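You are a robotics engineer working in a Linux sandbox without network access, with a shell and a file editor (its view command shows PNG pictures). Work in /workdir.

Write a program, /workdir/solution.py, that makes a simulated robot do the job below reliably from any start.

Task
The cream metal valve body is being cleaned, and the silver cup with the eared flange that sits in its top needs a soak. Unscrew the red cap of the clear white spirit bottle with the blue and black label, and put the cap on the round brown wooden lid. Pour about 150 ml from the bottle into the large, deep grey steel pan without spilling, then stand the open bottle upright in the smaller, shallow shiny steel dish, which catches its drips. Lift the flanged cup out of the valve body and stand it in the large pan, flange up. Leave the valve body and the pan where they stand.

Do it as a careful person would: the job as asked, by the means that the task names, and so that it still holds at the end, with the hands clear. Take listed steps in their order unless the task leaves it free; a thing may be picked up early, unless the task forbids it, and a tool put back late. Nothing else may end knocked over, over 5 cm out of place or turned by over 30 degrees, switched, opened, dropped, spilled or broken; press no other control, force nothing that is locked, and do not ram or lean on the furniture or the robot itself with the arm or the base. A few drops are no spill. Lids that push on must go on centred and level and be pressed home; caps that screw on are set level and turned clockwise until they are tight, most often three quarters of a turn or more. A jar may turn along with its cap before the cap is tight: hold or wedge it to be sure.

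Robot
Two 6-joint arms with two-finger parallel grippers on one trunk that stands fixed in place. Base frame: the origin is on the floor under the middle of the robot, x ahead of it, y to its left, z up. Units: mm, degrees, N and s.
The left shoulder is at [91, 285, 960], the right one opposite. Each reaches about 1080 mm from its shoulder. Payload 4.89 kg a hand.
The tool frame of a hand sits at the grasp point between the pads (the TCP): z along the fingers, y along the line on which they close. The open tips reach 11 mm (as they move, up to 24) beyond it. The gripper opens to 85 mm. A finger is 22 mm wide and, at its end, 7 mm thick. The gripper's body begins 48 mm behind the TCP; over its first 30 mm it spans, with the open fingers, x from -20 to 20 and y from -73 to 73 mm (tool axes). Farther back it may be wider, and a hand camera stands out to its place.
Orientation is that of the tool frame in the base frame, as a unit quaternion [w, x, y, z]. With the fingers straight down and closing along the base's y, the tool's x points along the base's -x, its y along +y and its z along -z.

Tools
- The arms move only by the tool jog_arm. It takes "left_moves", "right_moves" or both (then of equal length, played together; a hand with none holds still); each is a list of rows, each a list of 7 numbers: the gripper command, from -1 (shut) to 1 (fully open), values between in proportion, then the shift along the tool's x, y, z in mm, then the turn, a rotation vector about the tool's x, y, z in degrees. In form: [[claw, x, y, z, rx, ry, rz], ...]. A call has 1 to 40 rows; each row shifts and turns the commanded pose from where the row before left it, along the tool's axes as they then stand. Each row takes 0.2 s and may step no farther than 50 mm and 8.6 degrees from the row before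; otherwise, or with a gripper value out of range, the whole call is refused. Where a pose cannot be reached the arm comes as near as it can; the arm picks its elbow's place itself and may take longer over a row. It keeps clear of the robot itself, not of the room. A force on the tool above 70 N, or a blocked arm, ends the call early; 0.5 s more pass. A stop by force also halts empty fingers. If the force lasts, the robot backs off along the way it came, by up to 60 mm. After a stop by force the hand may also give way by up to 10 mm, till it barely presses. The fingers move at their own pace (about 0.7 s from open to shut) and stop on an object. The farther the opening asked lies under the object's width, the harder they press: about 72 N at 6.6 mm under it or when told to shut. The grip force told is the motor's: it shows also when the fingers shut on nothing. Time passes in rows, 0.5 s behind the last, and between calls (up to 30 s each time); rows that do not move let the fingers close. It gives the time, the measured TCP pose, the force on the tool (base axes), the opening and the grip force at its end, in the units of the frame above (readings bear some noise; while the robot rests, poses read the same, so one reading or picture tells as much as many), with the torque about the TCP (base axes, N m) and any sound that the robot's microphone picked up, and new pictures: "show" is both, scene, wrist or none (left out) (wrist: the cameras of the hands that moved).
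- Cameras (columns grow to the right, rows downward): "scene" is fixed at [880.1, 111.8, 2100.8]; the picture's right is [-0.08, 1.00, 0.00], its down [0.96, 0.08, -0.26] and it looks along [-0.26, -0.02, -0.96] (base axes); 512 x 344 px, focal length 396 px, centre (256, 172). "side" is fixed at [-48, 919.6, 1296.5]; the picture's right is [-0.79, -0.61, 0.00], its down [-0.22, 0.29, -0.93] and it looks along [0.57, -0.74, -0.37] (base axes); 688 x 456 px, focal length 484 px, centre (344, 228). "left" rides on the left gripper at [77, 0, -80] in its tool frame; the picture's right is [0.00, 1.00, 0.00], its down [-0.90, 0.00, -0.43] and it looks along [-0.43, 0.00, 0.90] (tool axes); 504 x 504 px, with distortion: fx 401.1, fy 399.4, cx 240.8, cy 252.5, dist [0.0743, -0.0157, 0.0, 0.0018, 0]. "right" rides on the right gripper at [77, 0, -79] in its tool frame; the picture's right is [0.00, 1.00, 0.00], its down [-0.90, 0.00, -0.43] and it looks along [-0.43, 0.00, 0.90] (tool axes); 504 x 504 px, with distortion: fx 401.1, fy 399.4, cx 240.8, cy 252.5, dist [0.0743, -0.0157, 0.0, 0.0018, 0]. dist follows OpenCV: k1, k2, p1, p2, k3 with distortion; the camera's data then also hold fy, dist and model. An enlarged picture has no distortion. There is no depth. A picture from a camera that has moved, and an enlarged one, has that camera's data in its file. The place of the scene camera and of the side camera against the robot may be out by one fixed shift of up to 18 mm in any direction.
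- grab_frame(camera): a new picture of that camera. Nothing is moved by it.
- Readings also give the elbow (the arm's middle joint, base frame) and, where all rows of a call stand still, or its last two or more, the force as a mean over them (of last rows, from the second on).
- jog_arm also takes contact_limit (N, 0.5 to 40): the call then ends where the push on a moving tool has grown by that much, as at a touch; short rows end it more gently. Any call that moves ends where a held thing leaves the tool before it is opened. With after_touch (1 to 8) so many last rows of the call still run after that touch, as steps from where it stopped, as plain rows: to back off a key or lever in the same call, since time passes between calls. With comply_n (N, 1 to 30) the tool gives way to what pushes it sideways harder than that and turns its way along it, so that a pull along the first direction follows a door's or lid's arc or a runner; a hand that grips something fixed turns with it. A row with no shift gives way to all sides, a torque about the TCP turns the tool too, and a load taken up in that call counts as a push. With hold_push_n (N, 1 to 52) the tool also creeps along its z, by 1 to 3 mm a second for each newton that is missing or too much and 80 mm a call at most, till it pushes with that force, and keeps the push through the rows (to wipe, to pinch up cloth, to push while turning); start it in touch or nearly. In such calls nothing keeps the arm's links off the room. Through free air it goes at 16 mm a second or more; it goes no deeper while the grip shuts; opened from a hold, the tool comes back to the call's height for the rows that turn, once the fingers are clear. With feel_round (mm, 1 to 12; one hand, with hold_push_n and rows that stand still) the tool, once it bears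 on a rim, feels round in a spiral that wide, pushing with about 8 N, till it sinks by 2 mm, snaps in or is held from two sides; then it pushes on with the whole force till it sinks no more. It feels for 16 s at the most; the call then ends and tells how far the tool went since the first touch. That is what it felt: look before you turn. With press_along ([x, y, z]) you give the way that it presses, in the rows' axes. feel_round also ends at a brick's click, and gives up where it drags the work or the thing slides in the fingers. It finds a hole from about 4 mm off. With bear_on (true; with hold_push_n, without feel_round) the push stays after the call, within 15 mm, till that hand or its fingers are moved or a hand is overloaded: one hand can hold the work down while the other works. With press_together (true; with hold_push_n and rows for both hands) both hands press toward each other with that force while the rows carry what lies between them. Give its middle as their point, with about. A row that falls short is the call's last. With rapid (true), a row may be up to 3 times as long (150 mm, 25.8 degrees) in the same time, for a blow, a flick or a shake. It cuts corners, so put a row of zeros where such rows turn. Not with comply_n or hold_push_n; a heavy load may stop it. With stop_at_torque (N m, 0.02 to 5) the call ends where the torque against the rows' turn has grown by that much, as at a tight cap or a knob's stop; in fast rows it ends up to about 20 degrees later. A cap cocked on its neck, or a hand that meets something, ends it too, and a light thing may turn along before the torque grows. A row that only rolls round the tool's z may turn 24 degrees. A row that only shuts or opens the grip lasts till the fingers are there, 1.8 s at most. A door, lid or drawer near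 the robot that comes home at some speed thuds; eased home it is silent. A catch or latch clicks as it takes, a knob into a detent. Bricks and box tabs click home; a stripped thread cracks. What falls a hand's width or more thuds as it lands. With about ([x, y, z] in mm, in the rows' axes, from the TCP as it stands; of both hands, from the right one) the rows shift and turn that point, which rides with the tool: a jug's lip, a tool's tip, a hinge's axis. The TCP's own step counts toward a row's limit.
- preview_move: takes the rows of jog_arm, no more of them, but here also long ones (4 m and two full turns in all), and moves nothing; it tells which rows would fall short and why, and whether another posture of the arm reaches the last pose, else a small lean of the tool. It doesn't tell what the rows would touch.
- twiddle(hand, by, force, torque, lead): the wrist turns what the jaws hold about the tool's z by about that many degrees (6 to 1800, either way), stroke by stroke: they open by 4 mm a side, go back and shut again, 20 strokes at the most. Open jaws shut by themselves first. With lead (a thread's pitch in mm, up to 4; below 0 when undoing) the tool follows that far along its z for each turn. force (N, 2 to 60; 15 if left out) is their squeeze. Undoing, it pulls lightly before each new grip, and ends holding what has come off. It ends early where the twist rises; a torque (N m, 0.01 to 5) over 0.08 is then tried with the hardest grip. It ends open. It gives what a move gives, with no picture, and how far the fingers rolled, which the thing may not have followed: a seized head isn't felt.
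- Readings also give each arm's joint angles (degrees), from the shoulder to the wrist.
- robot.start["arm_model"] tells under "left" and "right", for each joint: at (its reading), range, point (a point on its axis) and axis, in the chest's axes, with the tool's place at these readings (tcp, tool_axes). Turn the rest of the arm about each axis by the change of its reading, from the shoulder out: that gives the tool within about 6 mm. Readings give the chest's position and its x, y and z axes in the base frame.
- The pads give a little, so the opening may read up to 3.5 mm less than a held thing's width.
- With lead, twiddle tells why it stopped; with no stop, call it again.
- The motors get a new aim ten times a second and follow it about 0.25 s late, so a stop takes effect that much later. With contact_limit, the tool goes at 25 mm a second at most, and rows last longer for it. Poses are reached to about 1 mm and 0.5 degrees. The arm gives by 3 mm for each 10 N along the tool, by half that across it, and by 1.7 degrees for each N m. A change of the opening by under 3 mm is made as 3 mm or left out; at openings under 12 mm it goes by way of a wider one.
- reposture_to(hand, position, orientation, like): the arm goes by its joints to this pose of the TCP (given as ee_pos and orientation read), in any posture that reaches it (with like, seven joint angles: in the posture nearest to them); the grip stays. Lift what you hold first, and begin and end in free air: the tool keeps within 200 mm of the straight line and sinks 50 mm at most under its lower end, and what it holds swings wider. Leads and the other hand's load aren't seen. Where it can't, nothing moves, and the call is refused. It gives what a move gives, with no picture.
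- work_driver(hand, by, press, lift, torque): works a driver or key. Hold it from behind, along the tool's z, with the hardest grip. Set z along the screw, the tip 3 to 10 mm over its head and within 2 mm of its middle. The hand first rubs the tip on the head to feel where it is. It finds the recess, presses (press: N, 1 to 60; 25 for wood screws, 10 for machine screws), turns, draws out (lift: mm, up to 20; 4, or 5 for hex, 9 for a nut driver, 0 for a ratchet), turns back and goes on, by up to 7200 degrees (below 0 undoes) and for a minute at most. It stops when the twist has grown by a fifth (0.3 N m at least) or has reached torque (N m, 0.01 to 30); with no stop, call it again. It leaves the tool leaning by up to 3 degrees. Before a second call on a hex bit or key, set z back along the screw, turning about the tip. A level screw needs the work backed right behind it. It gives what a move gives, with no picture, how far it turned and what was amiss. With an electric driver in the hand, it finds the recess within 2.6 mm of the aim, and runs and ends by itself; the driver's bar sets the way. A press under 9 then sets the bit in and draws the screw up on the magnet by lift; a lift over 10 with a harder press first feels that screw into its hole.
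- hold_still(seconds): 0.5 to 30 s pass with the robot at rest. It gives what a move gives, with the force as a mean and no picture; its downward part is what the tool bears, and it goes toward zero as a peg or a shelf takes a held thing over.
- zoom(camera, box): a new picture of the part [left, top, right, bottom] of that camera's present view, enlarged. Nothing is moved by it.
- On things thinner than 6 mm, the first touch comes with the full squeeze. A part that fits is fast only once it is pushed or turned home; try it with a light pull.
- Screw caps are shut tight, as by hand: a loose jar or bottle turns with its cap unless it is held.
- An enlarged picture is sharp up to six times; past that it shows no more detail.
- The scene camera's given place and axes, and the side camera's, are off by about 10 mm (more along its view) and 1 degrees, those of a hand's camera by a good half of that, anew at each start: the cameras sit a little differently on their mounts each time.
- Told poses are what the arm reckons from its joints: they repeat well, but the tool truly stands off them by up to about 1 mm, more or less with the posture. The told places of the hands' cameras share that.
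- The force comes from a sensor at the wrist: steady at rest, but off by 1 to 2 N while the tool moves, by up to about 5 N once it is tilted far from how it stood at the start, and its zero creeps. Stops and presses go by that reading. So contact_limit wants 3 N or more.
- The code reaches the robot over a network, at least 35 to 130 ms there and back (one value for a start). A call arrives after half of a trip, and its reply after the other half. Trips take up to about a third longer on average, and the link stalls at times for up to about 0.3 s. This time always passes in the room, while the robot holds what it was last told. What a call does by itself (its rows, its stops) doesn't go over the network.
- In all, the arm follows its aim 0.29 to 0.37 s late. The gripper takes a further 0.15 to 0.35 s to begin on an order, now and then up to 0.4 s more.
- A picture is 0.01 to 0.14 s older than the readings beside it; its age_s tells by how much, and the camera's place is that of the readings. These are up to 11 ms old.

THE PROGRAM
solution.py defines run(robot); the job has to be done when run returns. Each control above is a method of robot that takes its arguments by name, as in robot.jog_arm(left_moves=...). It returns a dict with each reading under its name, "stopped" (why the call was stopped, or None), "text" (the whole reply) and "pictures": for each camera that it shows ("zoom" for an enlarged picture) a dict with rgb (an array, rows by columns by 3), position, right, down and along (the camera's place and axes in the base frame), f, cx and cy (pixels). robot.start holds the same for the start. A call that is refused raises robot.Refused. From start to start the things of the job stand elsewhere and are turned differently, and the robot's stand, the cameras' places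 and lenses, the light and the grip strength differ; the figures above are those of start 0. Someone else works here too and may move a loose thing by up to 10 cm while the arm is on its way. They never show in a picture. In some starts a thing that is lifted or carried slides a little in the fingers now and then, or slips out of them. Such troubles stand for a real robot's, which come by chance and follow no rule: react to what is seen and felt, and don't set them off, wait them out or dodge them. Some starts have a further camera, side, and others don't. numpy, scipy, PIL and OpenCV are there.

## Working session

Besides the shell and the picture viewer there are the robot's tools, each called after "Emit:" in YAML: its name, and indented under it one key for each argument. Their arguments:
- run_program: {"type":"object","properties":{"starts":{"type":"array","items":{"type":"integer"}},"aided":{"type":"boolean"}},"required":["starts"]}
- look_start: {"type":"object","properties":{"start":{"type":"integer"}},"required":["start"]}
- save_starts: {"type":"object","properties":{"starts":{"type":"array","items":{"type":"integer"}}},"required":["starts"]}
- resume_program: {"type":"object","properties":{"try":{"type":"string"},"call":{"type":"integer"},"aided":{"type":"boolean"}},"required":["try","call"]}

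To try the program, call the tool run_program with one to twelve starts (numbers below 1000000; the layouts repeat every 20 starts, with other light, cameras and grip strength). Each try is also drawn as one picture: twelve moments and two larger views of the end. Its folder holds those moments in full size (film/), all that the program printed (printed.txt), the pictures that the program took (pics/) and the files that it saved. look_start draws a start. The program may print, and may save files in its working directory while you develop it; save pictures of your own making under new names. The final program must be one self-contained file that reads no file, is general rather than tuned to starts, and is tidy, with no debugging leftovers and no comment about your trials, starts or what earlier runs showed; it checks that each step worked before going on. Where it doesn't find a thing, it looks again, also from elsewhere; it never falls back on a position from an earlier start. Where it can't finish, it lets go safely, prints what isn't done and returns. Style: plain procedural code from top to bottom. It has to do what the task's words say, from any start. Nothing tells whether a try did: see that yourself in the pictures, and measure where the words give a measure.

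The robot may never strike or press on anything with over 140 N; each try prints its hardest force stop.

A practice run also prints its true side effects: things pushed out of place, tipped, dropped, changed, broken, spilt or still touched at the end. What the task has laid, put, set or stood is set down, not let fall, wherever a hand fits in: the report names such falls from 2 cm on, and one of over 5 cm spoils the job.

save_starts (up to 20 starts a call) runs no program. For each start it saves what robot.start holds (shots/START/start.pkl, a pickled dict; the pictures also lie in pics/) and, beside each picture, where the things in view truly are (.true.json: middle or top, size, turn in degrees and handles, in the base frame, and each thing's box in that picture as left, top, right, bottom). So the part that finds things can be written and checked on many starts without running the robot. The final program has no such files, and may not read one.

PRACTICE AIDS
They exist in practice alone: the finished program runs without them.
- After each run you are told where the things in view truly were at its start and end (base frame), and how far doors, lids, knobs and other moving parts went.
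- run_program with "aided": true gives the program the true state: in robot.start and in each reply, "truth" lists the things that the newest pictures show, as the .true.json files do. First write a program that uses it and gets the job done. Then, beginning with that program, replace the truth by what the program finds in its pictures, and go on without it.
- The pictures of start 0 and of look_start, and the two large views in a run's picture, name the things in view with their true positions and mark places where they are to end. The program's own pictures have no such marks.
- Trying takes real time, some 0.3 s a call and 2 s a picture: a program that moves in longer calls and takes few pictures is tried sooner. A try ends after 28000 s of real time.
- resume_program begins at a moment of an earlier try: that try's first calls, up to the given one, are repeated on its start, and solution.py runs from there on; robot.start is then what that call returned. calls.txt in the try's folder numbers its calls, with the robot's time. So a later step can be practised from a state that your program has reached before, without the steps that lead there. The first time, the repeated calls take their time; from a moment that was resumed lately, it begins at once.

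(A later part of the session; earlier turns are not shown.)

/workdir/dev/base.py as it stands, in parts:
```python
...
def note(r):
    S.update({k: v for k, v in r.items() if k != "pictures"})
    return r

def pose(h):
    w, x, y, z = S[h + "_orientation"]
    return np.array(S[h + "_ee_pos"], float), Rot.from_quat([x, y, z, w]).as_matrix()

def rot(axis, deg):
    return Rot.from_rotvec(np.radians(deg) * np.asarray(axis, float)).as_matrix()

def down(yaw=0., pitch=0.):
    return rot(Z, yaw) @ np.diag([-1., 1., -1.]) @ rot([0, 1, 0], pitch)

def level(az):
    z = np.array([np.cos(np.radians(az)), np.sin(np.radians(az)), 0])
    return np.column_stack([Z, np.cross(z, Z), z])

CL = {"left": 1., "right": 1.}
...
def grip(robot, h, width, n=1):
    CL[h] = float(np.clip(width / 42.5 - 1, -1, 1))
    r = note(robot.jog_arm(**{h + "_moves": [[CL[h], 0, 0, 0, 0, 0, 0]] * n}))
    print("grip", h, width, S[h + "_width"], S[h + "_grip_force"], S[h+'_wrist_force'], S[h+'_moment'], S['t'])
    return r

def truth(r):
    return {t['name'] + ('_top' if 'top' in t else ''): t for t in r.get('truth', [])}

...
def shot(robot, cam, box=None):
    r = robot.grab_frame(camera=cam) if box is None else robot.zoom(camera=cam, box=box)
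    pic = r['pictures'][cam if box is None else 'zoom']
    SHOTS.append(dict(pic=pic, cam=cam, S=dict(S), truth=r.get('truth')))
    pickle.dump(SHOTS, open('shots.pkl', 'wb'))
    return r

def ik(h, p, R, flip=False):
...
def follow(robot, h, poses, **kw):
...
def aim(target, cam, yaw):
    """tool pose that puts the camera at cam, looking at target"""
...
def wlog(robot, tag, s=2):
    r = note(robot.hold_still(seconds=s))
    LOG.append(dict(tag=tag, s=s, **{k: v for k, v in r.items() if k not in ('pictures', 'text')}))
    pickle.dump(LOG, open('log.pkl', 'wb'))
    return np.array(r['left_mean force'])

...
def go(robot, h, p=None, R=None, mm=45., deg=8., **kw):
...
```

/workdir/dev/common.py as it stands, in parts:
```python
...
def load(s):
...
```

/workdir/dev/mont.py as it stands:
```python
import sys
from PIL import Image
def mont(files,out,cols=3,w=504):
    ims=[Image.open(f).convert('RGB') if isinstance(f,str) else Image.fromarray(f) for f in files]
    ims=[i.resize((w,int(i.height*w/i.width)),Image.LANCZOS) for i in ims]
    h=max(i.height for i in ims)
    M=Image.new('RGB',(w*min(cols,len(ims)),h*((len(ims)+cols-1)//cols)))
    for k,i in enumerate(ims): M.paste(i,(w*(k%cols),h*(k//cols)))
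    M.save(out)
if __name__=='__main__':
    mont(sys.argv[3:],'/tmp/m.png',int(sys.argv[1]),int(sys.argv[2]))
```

Emit:
resume_program:
  try: "runs/003_start0"
  call: 22
  aided: true

```text
start 0: the program ran to its end; ended at 94 s after 20 calls; force stops 0; side effects: none; picture: runs/005_start0/film.png
truly, at the start (base frame, mm): white spirit bottle middle [517.0, 187.0, 921.0], turned -17.0 degrees; wooden lid middle [500.0, -120.0, 819.0], turned -90.0 degrees; wash pan middle [548.0, 577.0, 838.0], turned 79.0 degrees; parts dish top [571.0, -406.0, 814.0], turned 163.0 degrees; flanged cup middle [911.0, 135.0, 905.0], turned -82.0 degrees; wash pan top [548.0, 577.0, 804.0], turned 79.0 degrees; lid middle [517.0, 187.0, 1035.0], turned -17.0 degrees
truly, at the end (base frame, mm): white spirit bottle middle [518.0, 187.0, 921.0], turned -18.0 degrees; wooden lid middle [500.0, -120.0, 819.0], turned -90.0 degrees; wash pan middle [548.0, 577.0, 838.0], turned 79.0 degrees; parts dish top [571.0, -406.0, 814.0], turned 163.0 degrees; flanged cup middle [911.0, 135.0, 905.0], turned -82.0 degrees; wash pan top [548.0, 577.0, 804.0], turned 79.0 degrees; sanding block middle [732.0, 205.0, 813.0], turned -28.0 degrees; lid middle [500.0, -119.0, 849.0], turned 102.0 degrees; screwdriver middle [781.0, -16.0, 810.0], turned 150.0 degrees; valve body middle [911.0, 135.0, 841.0], turned -70.0 degrees; brake pad middle [738.0, -155.0, 806.0], turned -120.0 degrees; oily cotton waste middle [839.0, 473.0, 819.0]
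go right [ 517.2  186.7 1116.3] err [ 0.1 -0.1  0.3] 0.0 [42.8, 37.7, 0.0, 43.2, 81.0, 89.8, -147.4] t 56.1 F [-0.2, 0.3, -0.7] [-0.03, -0.01, -0.02] w 34.1
go right [ 500. -120. 1100.] err [0.8 0.3 0.1] 0.38 [19.8, 3.6, 0.0, 92.6, 96.2, 90.1, 19.5] t 61.6 F [0.1, 0.9, -0.1] [-0.11, 0.02, -0.02] w 34.1
go right [ 500. -120.  875.] err [-0.8  0.6  0.1] 0.2 [19.9, 15.7, 0.0, 114.3, 130.1, 90.1, 20.0] t 63.5 F [0.0, 0.4, 0.2] [-0.02, 0.0, 0.01] w 34.1
STOPPED stopped in row 10 (right hand): the force on the tool changed by as much as was asked; the commanded pose now lies on the row's line, as far along as the tool got
go right [ 500. -120.  850.] err [-0.2  0.6 11.3] 0.47 [19.6, 17.0, 0.0, 115.2, 132.3, 89.7, 19.7] t 66.3 F [0.1, 0.6, 0.2] [-0.04, 0.02, 0.01] w 34.1
grip right 60 60.5 0.1 [0.2, 0.7, -0.4] [-0.06, 0.04, 0.0] 67.8
go right [ 500. -120. 1200.] err [ 1.1  0.9 -0.8] 0.2 [19.8, 4.0, 0.0, 77.5, 81.4, 90.0, 19.9] t 70.2 F [-0.1, -0.1, -0.6] [0.05, 0.0, -0.03] w 60.5
go right [ 622.6  164.1 1215.5] err [-0.5  0.8 -0.3] 0.38 [28.4, 43.5, 0.0, 23.8, 72.4, 62.2, -66.6] t 73.6 F [-0.1, 1.0, 0.4] [-0.14, 0.02, 0.0] w 60.5
grip left 85 85.1 0.0 [-0.7, -1.8, 0.0] [-0.07, 0.01, 0.32] 74.9
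grip left 72 73.3 6.4 [-1.0, -1.3, 0.5] [-0.06, 0.05, 0.3] 76.2
grip left 69 71.3 18.6 [-0.1, -1.5, -0.1] [-0.04, 0.01, 0.34] 78.2
grip left 72 73.3 6.6 [-0.1, -1.0, 0.0] [-0.08, -0.02, 0.24] 80.0
grip left 68 70.8 23.7 [-1.1, -1.2, 0.2] [-0.08, -0.05, 0.3] 81.9
grip left 72 71.9 11.2 [-1.0, -2.6, 0.4] [-0.05, 0.02, 0.43] 83.5
grip left 67 69.5 24.8 [-0.8, -2.0, 0.0] [-0.08, -0.06, 0.36] 85.5
grip left 72 72.8 2.3 [0.1, -2.2, -0.6] [-0.06, -0.04, 0.37] 87.1
grip left 66 68.9 24.4 [-1.5, -1.5, 3.2] [-0.08, -0.05, 0.3] 88.5
grip left 72 72.8 0.0 [-0.6, -1.9, 0.0] [-0.05, 0.02, 0.34] 90.1
grip left 65 68.0 25.1 [-1.0, -1.0, -0.2] [-0.09, -0.08, 0.24] 92.4
grip left 72 72.4 0.0 [-0.8, -1.3, 0.0] [-0.07, 0.02, 0.25] 93.7
```

```bash
cd /workdir; grep -n " 74.9 s" runs/005_start0/calls.txt; cat dev/base.py > solution.py; cat >> solution.py <<'E'

def run(robot):
    global V
    note(robot.start)
    CL['right'] = 60 / 42.5 - 1
    pan = np.array([548, 577, 838.])
    V = False
    go(robot, 'right', [500, -100, 1250], down(0))
    wlog(robot, 'zero', 3)
    grip(robot, 'left', 69.3)
    p, R = pose('left')
    R = level(-10)
    go(robot, 'left', p + 20 * Z, R, mm=10)
    wlog(robot, 'full', 3)
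    shot(robot, 'left')
    go(robot, 'left', p + 110 * Z, R, mm=20)
    wlog(robot, 'full', 3)
    side = rot(Z, 90) @ R[:, 2]
    def at(th):
        Rt = rot(-R[:, 2], th) @ R
        m = np.array([pan[0], pan[1], 935.])
        return m - 128 * side + Z * (128 * max(0, np.cos(np.radians(th))) * .7), Rt
    go(robot, 'left', *at(0), mm=15)
    go(robot, 'right', *aim([548, 540, 900], np.array([660, 100, 1200.]), 90))
    cur = [0.]
    def tilt(th, step=4.):
        n = int(max(1, np.ceil(abs(th - cur[0]) / step)))
        follow(robot, 'left', [at(a) for a in np.linspace(cur[0], th, n + 1)[1:]])
        cur[0] = th
    for th in (0, 20, 40, 60, 70, 74, 76):
        tilt(th); wlog(robot, th, 2)
    shot(robot, 'left'); shot(robot, 'right')
    for th in (78, 79, 80, 81, 82, 83, 84, 85, 86):
        tilt(th, 1)
        for k in range(4):
            wlog(robot, th, 1)
            if k == 0: shot(robot, 'side', [60, 200, 360, 420])
        if th % 2 == 0: shot(robot, 'left')
    shot(robot, 'right')
    for th in (76, 70, 40, 0):
        tilt(th); wlog(robot, th, 2)
    shot(robot, 'left'); shot(robot, 'right')
    for th in (76, 87, 88, 89, 90):
        tilt(th)
        for k in range(3): wlog(robot, th, 1)
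    for th in (76, 70, 40, 0):
        tilt(th); wlog(robot, th, 2)
    shot(robot, 'left'); shot(robot, 'right')
    for k in range(40): wlog(robot, 'drift', 5)
E
```

```text
31:31 74.9 s jog_arm
```

Emit:
resume_program:
  try: "runs/005_start0"
  call: 31
  aided: true

```text
start 0: the program ran to its end; ended at 498 s after 166 calls; force stops 0; side effects: spirit is still touched; picture: runs/006_start0/film.png
truly, at the start (base frame, mm): white spirit bottle middle [517.0, 187.0, 921.0], turned -17.0 degrees; wooden lid middle [500.0, -120.0, 819.0], turned -90.0 degrees; wash pan middle [548.0, 577.0, 838.0], turned 79.0 degrees; parts dish top [571.0, -406.0, 814.0], turned 163.0 degrees; flanged cup middle [911.0, 135.0, 905.0], turned -82.0 degrees; wash pan top [548.0, 577.0, 804.0], turned 79.0 degrees; lid middle [517.0, 187.0, 1035.0], turned -17.0 degrees
truly, at the end (base frame, mm): white spirit bottle middle [525.0, 451.0, 1029.0], turned -20.0 degrees; wooden lid middle [500.0, -120.0, 819.0], turned -90.0 degrees; wash pan middle [548.0, 577.0, 838.0], turned 79.0 degrees; parts dish top [571.0, -406.0, 814.0], turned 163.0 degrees; flanged cup middle [911.0, 135.0, 905.0], turned -82.0 degrees; wash pan top [548.0, 577.0, 804.0], turned 79.0 degrees; flake of brake lining middle [748.0, 595.0, 801.0], turned -82.0 degrees; plaster chip middle [776.0, 549.0, 802.0], turned -60.0 degrees; sanding block middle [732.0, 205.0, 813.0], turned -28.0 degrees; oily cotton waste middle [839.0, 473.0, 819.0]; pale cotton waste middle [816.0, 674.0, 825.0]; valve body middle [911.0, 135.0, 841.0], turned -70.0 degrees
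grip left 69.3 71.5 17.0 [-1.0, -1.3, 0.6] [-0.04, -0.05, 0.34] 83.4
```

```bash
cd /workdir/runs/006_start0; python3 -c "
import pickle,itertools,numpy as np
L=pickle.load(open('log.pkl','rb'))
for tag,g in itertools.groupby(L,key=lambda l:l['tag']):
    g=list(g); l=g[-1]
    if tag=='drift':
        for h in ('left','right'):
            for k in range(3): print(h,k,' '.join(str(int(round(100*x[h+'_mean force'][k]))) for x in g))
    else: print(tag, l['t'], l['left_mean force'][:2],[x['left_mean force'][2] for x in g], l['left_moment'][0], l['left_grip_force'], [(t['centre'][2],t['tilt']) for t in l['truth'] if 'spirit' in t['name']])
"; ls pics/*.png | grep -v 000_ | tr '\n' ' '; python3 /workdir/dev/mont.py 5 320 $(ls pics/*.png | grep -v 000_ | grep -v zoom) $(ls pics/*zoom.png | sed -n '4p;6p;8p')
```

```text
zero 81.8 [-0.39, -1.8] [-0.24] -0.05 0.1 [(921.0, 0)]
full 94.0 [-0.64, -1.53] [-5.02, -4.97] -0.06 16.5 [(1031.0, 1)]
0 105.5 [-0.67, -1.77] [-4.61] -0.04 15.4 [(1029.0, 0)]
20 109.9 [-0.5, -1.99] [-4.63] 0.03 15.3 [(1024.0, 20)]
40 114.4 [-0.9, -1.46] [-4.41] 0.07 15.6 [(1006.0, 40)]
60 118.7 [-0.6, -1.74] [-4.29] 0.12 16.1 [(982.0, 60)]
70 122.7 [-0.46, -1.76] [-4.29] 0.11 15.5 [(968.0, 70)]
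74 126.4 [-0.3, -1.5] [-4.02] 0.12 16.2 [(961.0, 74)]
76 130.1 [-0.91, -2.15] [-4.54] 0.09 15.9 [(958.0, 76)]
78 138.2 [-0.57, -1.44] [-4.32, -4.3, -4.29, -4.32] 0.12 16.0 [(954.0, 78)]
79 146.1 [-0.7, -1.65] [-4.6, -4.61, -4.61, -4.6] 0.08 15.8 [(953.0, 79)]
80 153.7 [-0.94, -1.83] [-4.19, -4.16, -4.12, -4.09] 0.07 16.0 [(951.0, 80)]
81 161.6 [-0.14, -1.75] [-4.4, -4.35, -4.35, -4.35] 0.06 15.7 [(950.0, 81)]
82 169.2 [-0.87, -1.56] [-4.06, -3.96, -3.89, -3.85] 0.06 15.0 [(948.0, 82)]
83 177.2 [-0.89, -1.76] [-3.58, -3.51, -3.47, -3.44] 0.05 14.8 [(946.0, 83)]
84 184.9 [-0.71, -1.42] [-3.46, -3.37, -3.31, -3.29] 0.06 14.9 [(945.0, 84)]
85 193.0 [-0.99, -2.0] [-3.44, -3.37, -3.34, -3.32] 0.05 14.9 [(943.0, 85)]
86 200.7 [-0.43, -1.78] [-3.04, -2.98, -2.9, -2.91] 0.03 14.5 [(942.0, 86)]
76 205.1 [-0.83, -2.0] [-3.0] 0.07 14.4 [(957.0, 76)]
70 208.9 [-0.67, -1.4] [-3.48] 0.07 14.5 [(967.0, 70)]
40 213.8 [-0.89, -1.45] [-3.12] 0.07 14.1 [(1007.0, 40)]
0 219.2 [-0.71, -1.43] [-3.54] -0.06 13.5 [(1029.0, 0)]
76 229.1 [-0.78, -1.97] [-2.55, -2.59, -2.55] 0.09 14.7 [(958.0, 76)]
87 235.4 [-1.03, -1.46] [-2.64, -2.58, -2.55] 0.02 14.6 [(940.0, 87)]
88 241.4 [-0.71, -1.92] [-2.62, -2.53, -2.47] 0.02 14.2 [(938.0, 88)]
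89 247.2 [-1.06, -1.64] [-2.27, -2.23, -2.16] 0.02 14.4 [(937.0, 89)]
90 253.3 [-0.76, -1.81] [-1.75, -1.64, -1.57] 0.0 14.3 [(935.0, 90)]
76 257.5 [-0.97, -1.52] [-2.36] 0.05 13.9 [(957.0, 76)]
70 261.3 [-0.96, -1.53] [-2.16] 0.05 14.5 [(968.0, 70)]
40 266.3 [-0.68, -1.48] [-2.56] 0.04 13.4 [(1007.0, 40)]
0 271.7 [-0.59, -1.57] [-2.04] -0.05 13.1 [(1029.0, 1)]
left 0 -57 -56 -57 -57 -58 -59 -59 -61 -63 -62 -62 -62 -61 -59 -57 -55 -56 -55 -57 -62 -62 -63 -64 -61 -65 -68 -66 -66 -70 -71 -68 -69 -68 -69 -68 -70 -72 -72 -73 -73
left 1 -156 -154 -154 -153 -152 -153 -151 -153 -149 -148 -145 -142 -142 -141 -141 -142 -145 -146 -148 -149 -148 -147 -146 -144 -143 -145 -147 -146 -145 -144 -148 -147 -147 -146 -147 -150 -151 -152 -148 -143
left 2 -203 -202 -207 -206 -201 -199 -199 -197 -195 -191 -189 -187 -185 -183 -182 -182 -179 -178 -179 -178 -176 -179 -179 -180 -182 -183 -180 -177 -180 -176 -173 -171 -169 -166 -167 -172 -171 -170 -168 -173
right 0 -25 -24 -25 -27 -30 -29 -29 -25 -22 -23 -28 -26 -26 -23 -23 -22 -19 -15 -16 -14 -11 -13 -15 -17 -17 -20 -20 -23 -27 -26 -25 -21 -20 -23 -23 -24 -18 -16 -18 -20
right 1 120 122 122 121 119 119 119 116 115 115 114 115 116 118 117 117 116 112 110 109 109 107 106 103 103 102 101 98 99 95 93 88 89 89 85 86 85 86 87 85
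right 2 139 137 136 137 134 133 134 134 131 130 129 129 129 132 134 135 138 140 141 139 138 139 136 136 131 132 133 131 130 134 140 137 133 131 132 131 130 127 125 124
pics/051_left.png pics/076_left.png pics/077_right.png pics/080_zoom.png pics/085_left.png pics/088_zoom.png pics/095_zoom.png pics/099_left.png pics/103_zoom.png pics/110_zoom.png pics/114_left.png pics/118_zoom.png pics/124_zoom.png pics/129_left.png pics/132_zoom.png pics/139_zoom.png pics/143_left.png pics/144_right.png pics/155_left.png pics/156_right.png pics/189_left.png pics/190_right.png 
```

View /tmp/m.png

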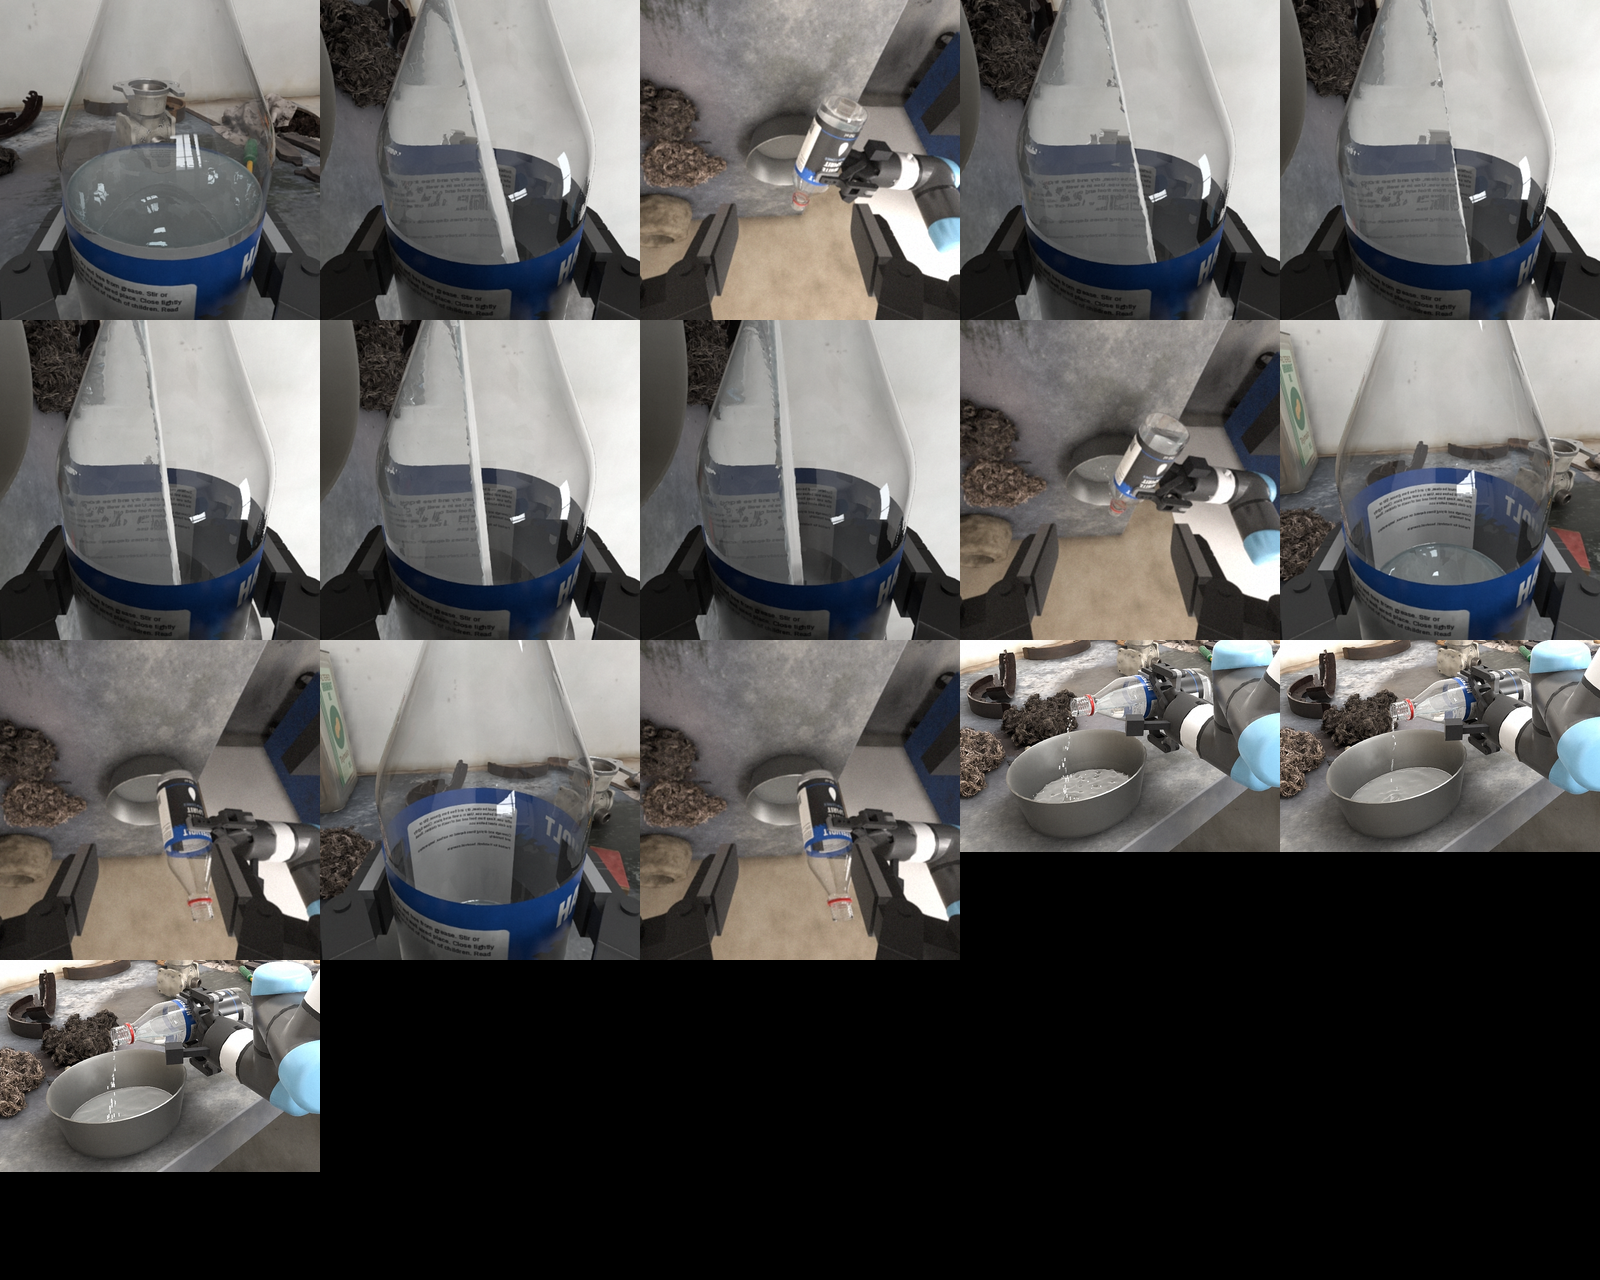

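```bash
cd /workdir; cat > dev/views.py <<'E'
def survey_views(s):
    return [([560, s*420, 800], [430, s*380, 1400], 0),
            ([700, s*20, 800], [470, s*250, 1400], -s*50),
            ([540, s*130, 800], [560, s*230, 1330], -s*115),
            ([600, s*500, 800], [560, s*250, 1300], s*75)]
E
cd dev; python3 -c "
from base import *
from views import *
for h,s in (('left',1),('right',-1)):
  for t,c,y in survey_views(s):
    p,R=aim(t,np.array(c,float),y); print(np.round(p),np.round(R[:,2],2),np.round(ik(h,p,R)))
for cx,cy in ((861,85),(961,85),(961,35)):
  for d,y in (((-150,40,200),-15),((-120,120,170),-60),((-170,-60,170),25),((-60,60,200),-100),((-250,60,130),-15)):
    c=np.array([cx,cy,920.]); p,R=aim(c,c+d,y); q=ik('left',p,R); print(np.round(p),np.round(R[:,2],2),q if q is None else np.round(q))
"
cd ..; cat dev/base.py dev/views.py > solution.py; cat >> solution.py <<'E'

def run(robot):
    global V
    V = False
    note(robot.start)
    T = truth(robot.start)
    for h, s in (('right', -1), ('left', 1)):
        t, c, y = survey_views(s)[0]
        go(robot, h, *aim(t, np.array(c, float), y))
    shot(robot, 'scene')
    for h, s in (('right', -1), ('left', 1)):
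        for t, c, y in survey_views(s):
            go(robot, h, *aim(t, np.array(c, float), y))
            note(robot.hold_still(seconds=.5))
            shot(robot, h)
    c = np.array(T['flanged cup']['centre']) + 15 * Z
    for d,y in (((-150,40,200),-15),((-120,120,170),-60),((-60,60,200),-100),((-170,-60,170),25),((-200,50,130),-15)):
        p, R = aim(c, c + d, y)
        q = ik('left', p, R)
        if q is None or q[3] < 5: continue
        go(robot, 'left', p, R)
        note(robot.hold_still(seconds=.5))
        shot(robot, 'left')
        shot(robot, 'left', [110, 120, 370, 380])
E
```

```text
[ 486.  387. 1305.] [-0.23  0.06 -0.97] [-10.   2.   0.  61.  51.  96.  -9.]
[ 525.  191. 1324.] [ 0.06 -0.01 -1.  ] [ 11.   5.   0.  58.  67.  90. -38.]
[ 542.  179. 1233.] [ 0.15  0.22 -0.96] [ 19.   4.   0.  74.  83. 105. -96.]
[ 576.  327. 1222.] [-0.04  0.03 -1.  ] [-4.  5.  0. 73. 76. 92. 72.]
[ 486. -387. 1305.] [-0.23 -0.06 -0.97] [-10.   2.   0.  61.  51.  96.  -9.]
[ 525. -191. 1324.] [ 0.06  0.01 -1.  ] [ 11.   5.   0.  58.  67.  90. -38.]
[ 542. -179. 1233.] [ 0.15 -0.22 -0.96] [ 19.   4.   0.  74.  83. 105. -96.]
[ 576. -327. 1222.] [-0.04 -0.03 -1.  ] [-4.  5.  0. 73. 76. 92. 72.]
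[ 800.  101. 1058.] [ 0.2  -0.05 -0.98] [ 14.  37.   0.  57. 106.  90.  -1.]
[ 806.  131. 1040.] [ 0.29 -0.18 -0.94] [  9.  32.   0.  70. 121.  82. -43.]
[ 785.   61. 1043.] [ 0.35  0.09 -0.93] [ 20.  36.   0.  63. 117. 102.  41.]
[ 824.   83. 1031.] [ 0.32  0.16 -0.93] [ 19.  42.   0.  54. 112. 105. -77.]
[ 718.  119. 1034.] [ 0.59 -0.14 -0.79] [ 14.  20.   0. 100. 157.  91.  -0.]
[ 900.  101. 1058.] [ 0.2  -0.05 -0.98] [12. 57.  0. 21. 90. 89. -3.]
[ 906.  131. 1040.] [ 0.29 -0.18 -0.94] [  8.  48.   0.  44. 110.  82. -44.]
[ 885.   61. 1043.] [ 0.35  0.09 -0.93] [ 18.  52.   0.  35. 106. 101.  39.]
[ 924.   83. 1031.] [ 0.32  0.16 -0.93] [ 17.  64.   0.  13.  93. 105. -79.]
[ 818.  119. 1034.] [ 0.59 -0.14 -0.79] [ 12.  31.   0.  83. 152.  89.  -2.]
[ 900.   51. 1058.] [ 0.2  -0.05 -0.98] None
[ 906.   81. 1040.] [ 0.29 -0.18 -0.94] [ 12.  51.   0.  37. 108.  83. -41.]
[ 885.   11. 1043.] [ 0.35  0.09 -0.93] [ 21.  59.   0.  23.  99. 102.  42.]
[ 924.   33. 1031.] [ 0.32  0.16 -0.93] None
[ 818.   69. 1034.] [ 0.59 -0.14 -0.79] [ 16.  34.   0.  79. 150.  92.   2.]
```

```bash
cd /workdir; python3 - <<'E'
s=open('solution.py').read()
old=open('dev/views.py').read()
new='''def survey_views(s):
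    return [([550, s*400, 800], [470, s*380, 1420], 0),
            ([780, s*40, 800], [420, s*280, 1320], -s*35),
            ([550, s*70, 800], [570, s*210, 1350], -s*110),
            ([560, s*500, 800], [540, s*160, 1260], s*80)]
'''
open('dev/views.py','w').write(new); open('solution.py','w').write(s.replace(old,new))
E
```

```text
(no output)
```

Emit:
run_program:
  starts: [7,3,14]
  aided: true

```text
start 7: the program ran to its end; ended at 54 s after 47 calls; force stops 0; side effects: none; picture: runs/007_start7/film.png
truly, at the start (base frame, mm): white spirit bottle middle [455.0, 117.0, 921.0], turned 79.0 degrees; wooden lid middle [460.0, -130.0, 819.0], turned 166.0 degrees; wash pan middle [535.0, 369.0, 838.0], turned -14.0 degrees; parts dish top [434.0, -350.0, 814.0], turned -71.0 degrees; flanged cup middle [861.0, 85.0, 905.0], turned -82.0 degrees; wash pan top [535.0, 369.0, 804.0], turned -14.0 degrees; lid middle [455.0, 117.0, 1035.0], turned 79.0 degrees; brake pad middle [688.0, -205.0, 806.0], turned -120.0 degrees; sanding block middle [682.0, 155.0, 813.0], turned -28.0 degrees
truly, at the end (base frame, mm): white spirit bottle middle [455.0, 117.0, 921.0], turned 79.0 degrees; wooden lid middle [460.0, -130.0, 819.0], turned 166.0 degrees; wash pan middle [535.0, 369.0, 838.0], turned -14.0 degrees; parts dish top [434.0, -350.0, 814.0], turned -71.0 degrees; flanged cup middle [861.0, 85.0, 905.0], turned -82.0 degrees; wash pan top [535.0, 369.0, 804.0], turned -14.0 degrees; valve body middle [861.0, 85.0, 841.0], turned -70.0 degrees; sanding block middle [682.0, 155.0, 813.0], turned -28.0 degrees; screwdriver middle [731.0, -66.0, 810.0], turned 150.0 degrees; lid middle [455.0, 117.0, 1035.0], turned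 79.0 degrees; brake pad middle [815.0, -178.0, 806.0], turned 173.0 degrees; oily cotton waste middle [789.0, 423.0, 819.0]; degreaser spray trigger middle [677.0, -566.0, 1025.0], turned to -0.0 degrees (shut 0.0, open 20.0); brake pad middle [688.0, -205.0, 806.0], turned -120.0 degrees; wiping rag middle [947.0, -192.0, 831.0], its own corners [[832.0, -112.0, 801.0], [894.0, -244.0, 823.0], [1021.0, -316.0, 850.0], [990.0, -101.0, 801.0]], 62% lying open; steel parts dish middle [434.0, -350.0, 821.0], turned -71.0 degrees
truly, parts that move: degreaser spray trigger turns from 0 (shut) to 20 (open) degrees: -0 at the start, -0 to -0 on the way, -0 at the end

start 3: the program ran to its end; ended at 54 s after 47 calls; force stops 0; side effects: none; picture: runs/007_start3/film.png
truly, at the start (base frame, mm): white spirit bottle middle [662.0, 234.0, 921.0], turned 7.0 degrees; wooden lid middle [630.0, 72.0, 819.0], turned -3.0 degrees; wash pan middle [675.0, 411.0, 838.0], turned -174.0 degrees; parts dish top [565.0, -307.0, 814.0], turned 163.0 degrees; flanged cup middle [961.0, 135.0, 905.0], turned -82.0 degrees; wash pan top [675.0, 411.0, 804.0], turned -174.0 degrees; lid middle [662.0, 234.0, 1035.0], turned 7.0 degrees
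truly, at the end (base frame, mm): white spirit bottle middle [662.0, 234.0, 921.0], turned 7.0 degrees; wooden lid middle [630.0, 72.0, 819.0], turned -3.0 degrees; wash pan middle [675.0, 411.0, 838.0], turned -174.0 degrees; parts dish top [565.0, -307.0, 814.0], turned 163.0 degrees; flanged cup middle [961.0, 135.0, 905.0], turned -82.0 degrees; wash pan top [675.0, 411.0, 804.0], turned -174.0 degrees; valve body middle [961.0, 135.0, 841.0], turned -70.0 degrees; lid middle [662.0, 234.0, 1035.0], turned 7.0 degrees; sanding block middle [782.0, 205.0, 813.0], turned -28.0 degrees; screwdriver middle [831.0, -16.0, 810.0], turned 150.0 degrees; brake pad middle [915.0, -128.0, 806.0], turned 173.0 degrees; oily cotton waste middle [889.0, 473.0, 819.0]; steel parts dish middle [565.0, -307.0, 821.0], turned 163.0 degrees; brake pad middle [788.0, -155.0, 806.0], turned -120.0 degrees; degreaser spray trigger middle [777.0, -516.0, 1025.0], turned to -0.0 degrees (shut 0.0, open 20.0); wiping rag middle [1047.0, -142.0, 831.0], its own corners [[932.0, -62.0, 801.0], [994.0, -194.0, 823.0], [1121.0, -266.0, 850.0], [1090.0, -51.0, 801.0]], 62% lying open
truly, parts that move: degreaser spray trigger turns from 0 (shut) to 20 (open) degrees: -0 at the start, -0 to -0 on the way, -0 at the end

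start 14: the program ran to its end; ended at 55 s after 47 calls; force stops 0; side effects: none; picture: runs/007_start14/film.png
truly, at the start (base frame, mm): white spirit bottle middle [589.0, 6.0, 921.0], turned 120.0 degrees; wooden lid middle [541.0, -362.0, 819.0], turned -144.0 degrees; wash pan middle [509.0, 364.0, 838.0], turned -153.0 degrees; parts dish top [543.0, -550.0, 814.0], turned 83.0 degrees; flanged cup middle [911.0, 35.0, 905.0], turned -82.0 degrees; wash pan top [509.0, 364.0, 804.0], turned -153.0 degrees; lid middle [589.0, 6.0, 1035.0], turned 120.0 degrees
truly, at the end (base frame, mm): white spirit bottle middle [589.0, 6.0, 921.0], turned 120.0 degrees; wooden lid middle [541.0, -362.0, 819.0], turned -144.0 degrees; wash pan middle [509.0, 364.0, 838.0], turned -153.0 degrees; parts dish top [543.0, -550.0, 814.0], turned 83.0 degrees; flanged cup middle [911.0, 35.0, 905.0], turned -82.0 degrees; wash pan top [509.0, 364.0, 804.0], turned -153.0 degrees; valve body middle [911.0, 35.0, 841.0], turned -70.0 degrees; sanding block middle [732.0, 105.0, 813.0], turned -28.0 degrees; lid middle [589.0, 6.0, 1035.0], turned 120.0 degrees; screwdriver middle [781.0, -116.0, 810.0], turned 150.0 degrees; brake pad middle [865.0, -228.0, 806.0], turned 173.0 degrees; oily cotton waste middle [839.0, 373.0, 819.0]; brake pad middle [738.0, -255.0, 806.0], turned -120.0 degrees; wiping rag middle [997.0, -242.0, 831.0], its own corners [[882.0, -162.0, 801.0], [944.0, -294.0, 823.0], [1072.0, -366.0, 850.0], [1040.0, -150.0, 801.0]], 62% lying open; brake pad middle [872.0, -292.0, 806.0], turned -168.0 degrees; brakeshoe middle [1062.0, 345.0, 843.0], turned -34.0 degrees
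truly, parts that move: degreaser spray trigger turns from 0 (shut) to 20 (open) degrees: -0 at the start, -0 to -0 on the way, -0 at the end
```

```bash
cd /workdir/runs; ls; python3 /workdir/dev/mont.py 6 280 $(ls 007*/pics/*.png | grep -v 000_ | grep -v scene)
```

```text
002_start0
003_start0
004_start0
005_start0
006_start0
007_start14
007_start3
007_start7
```

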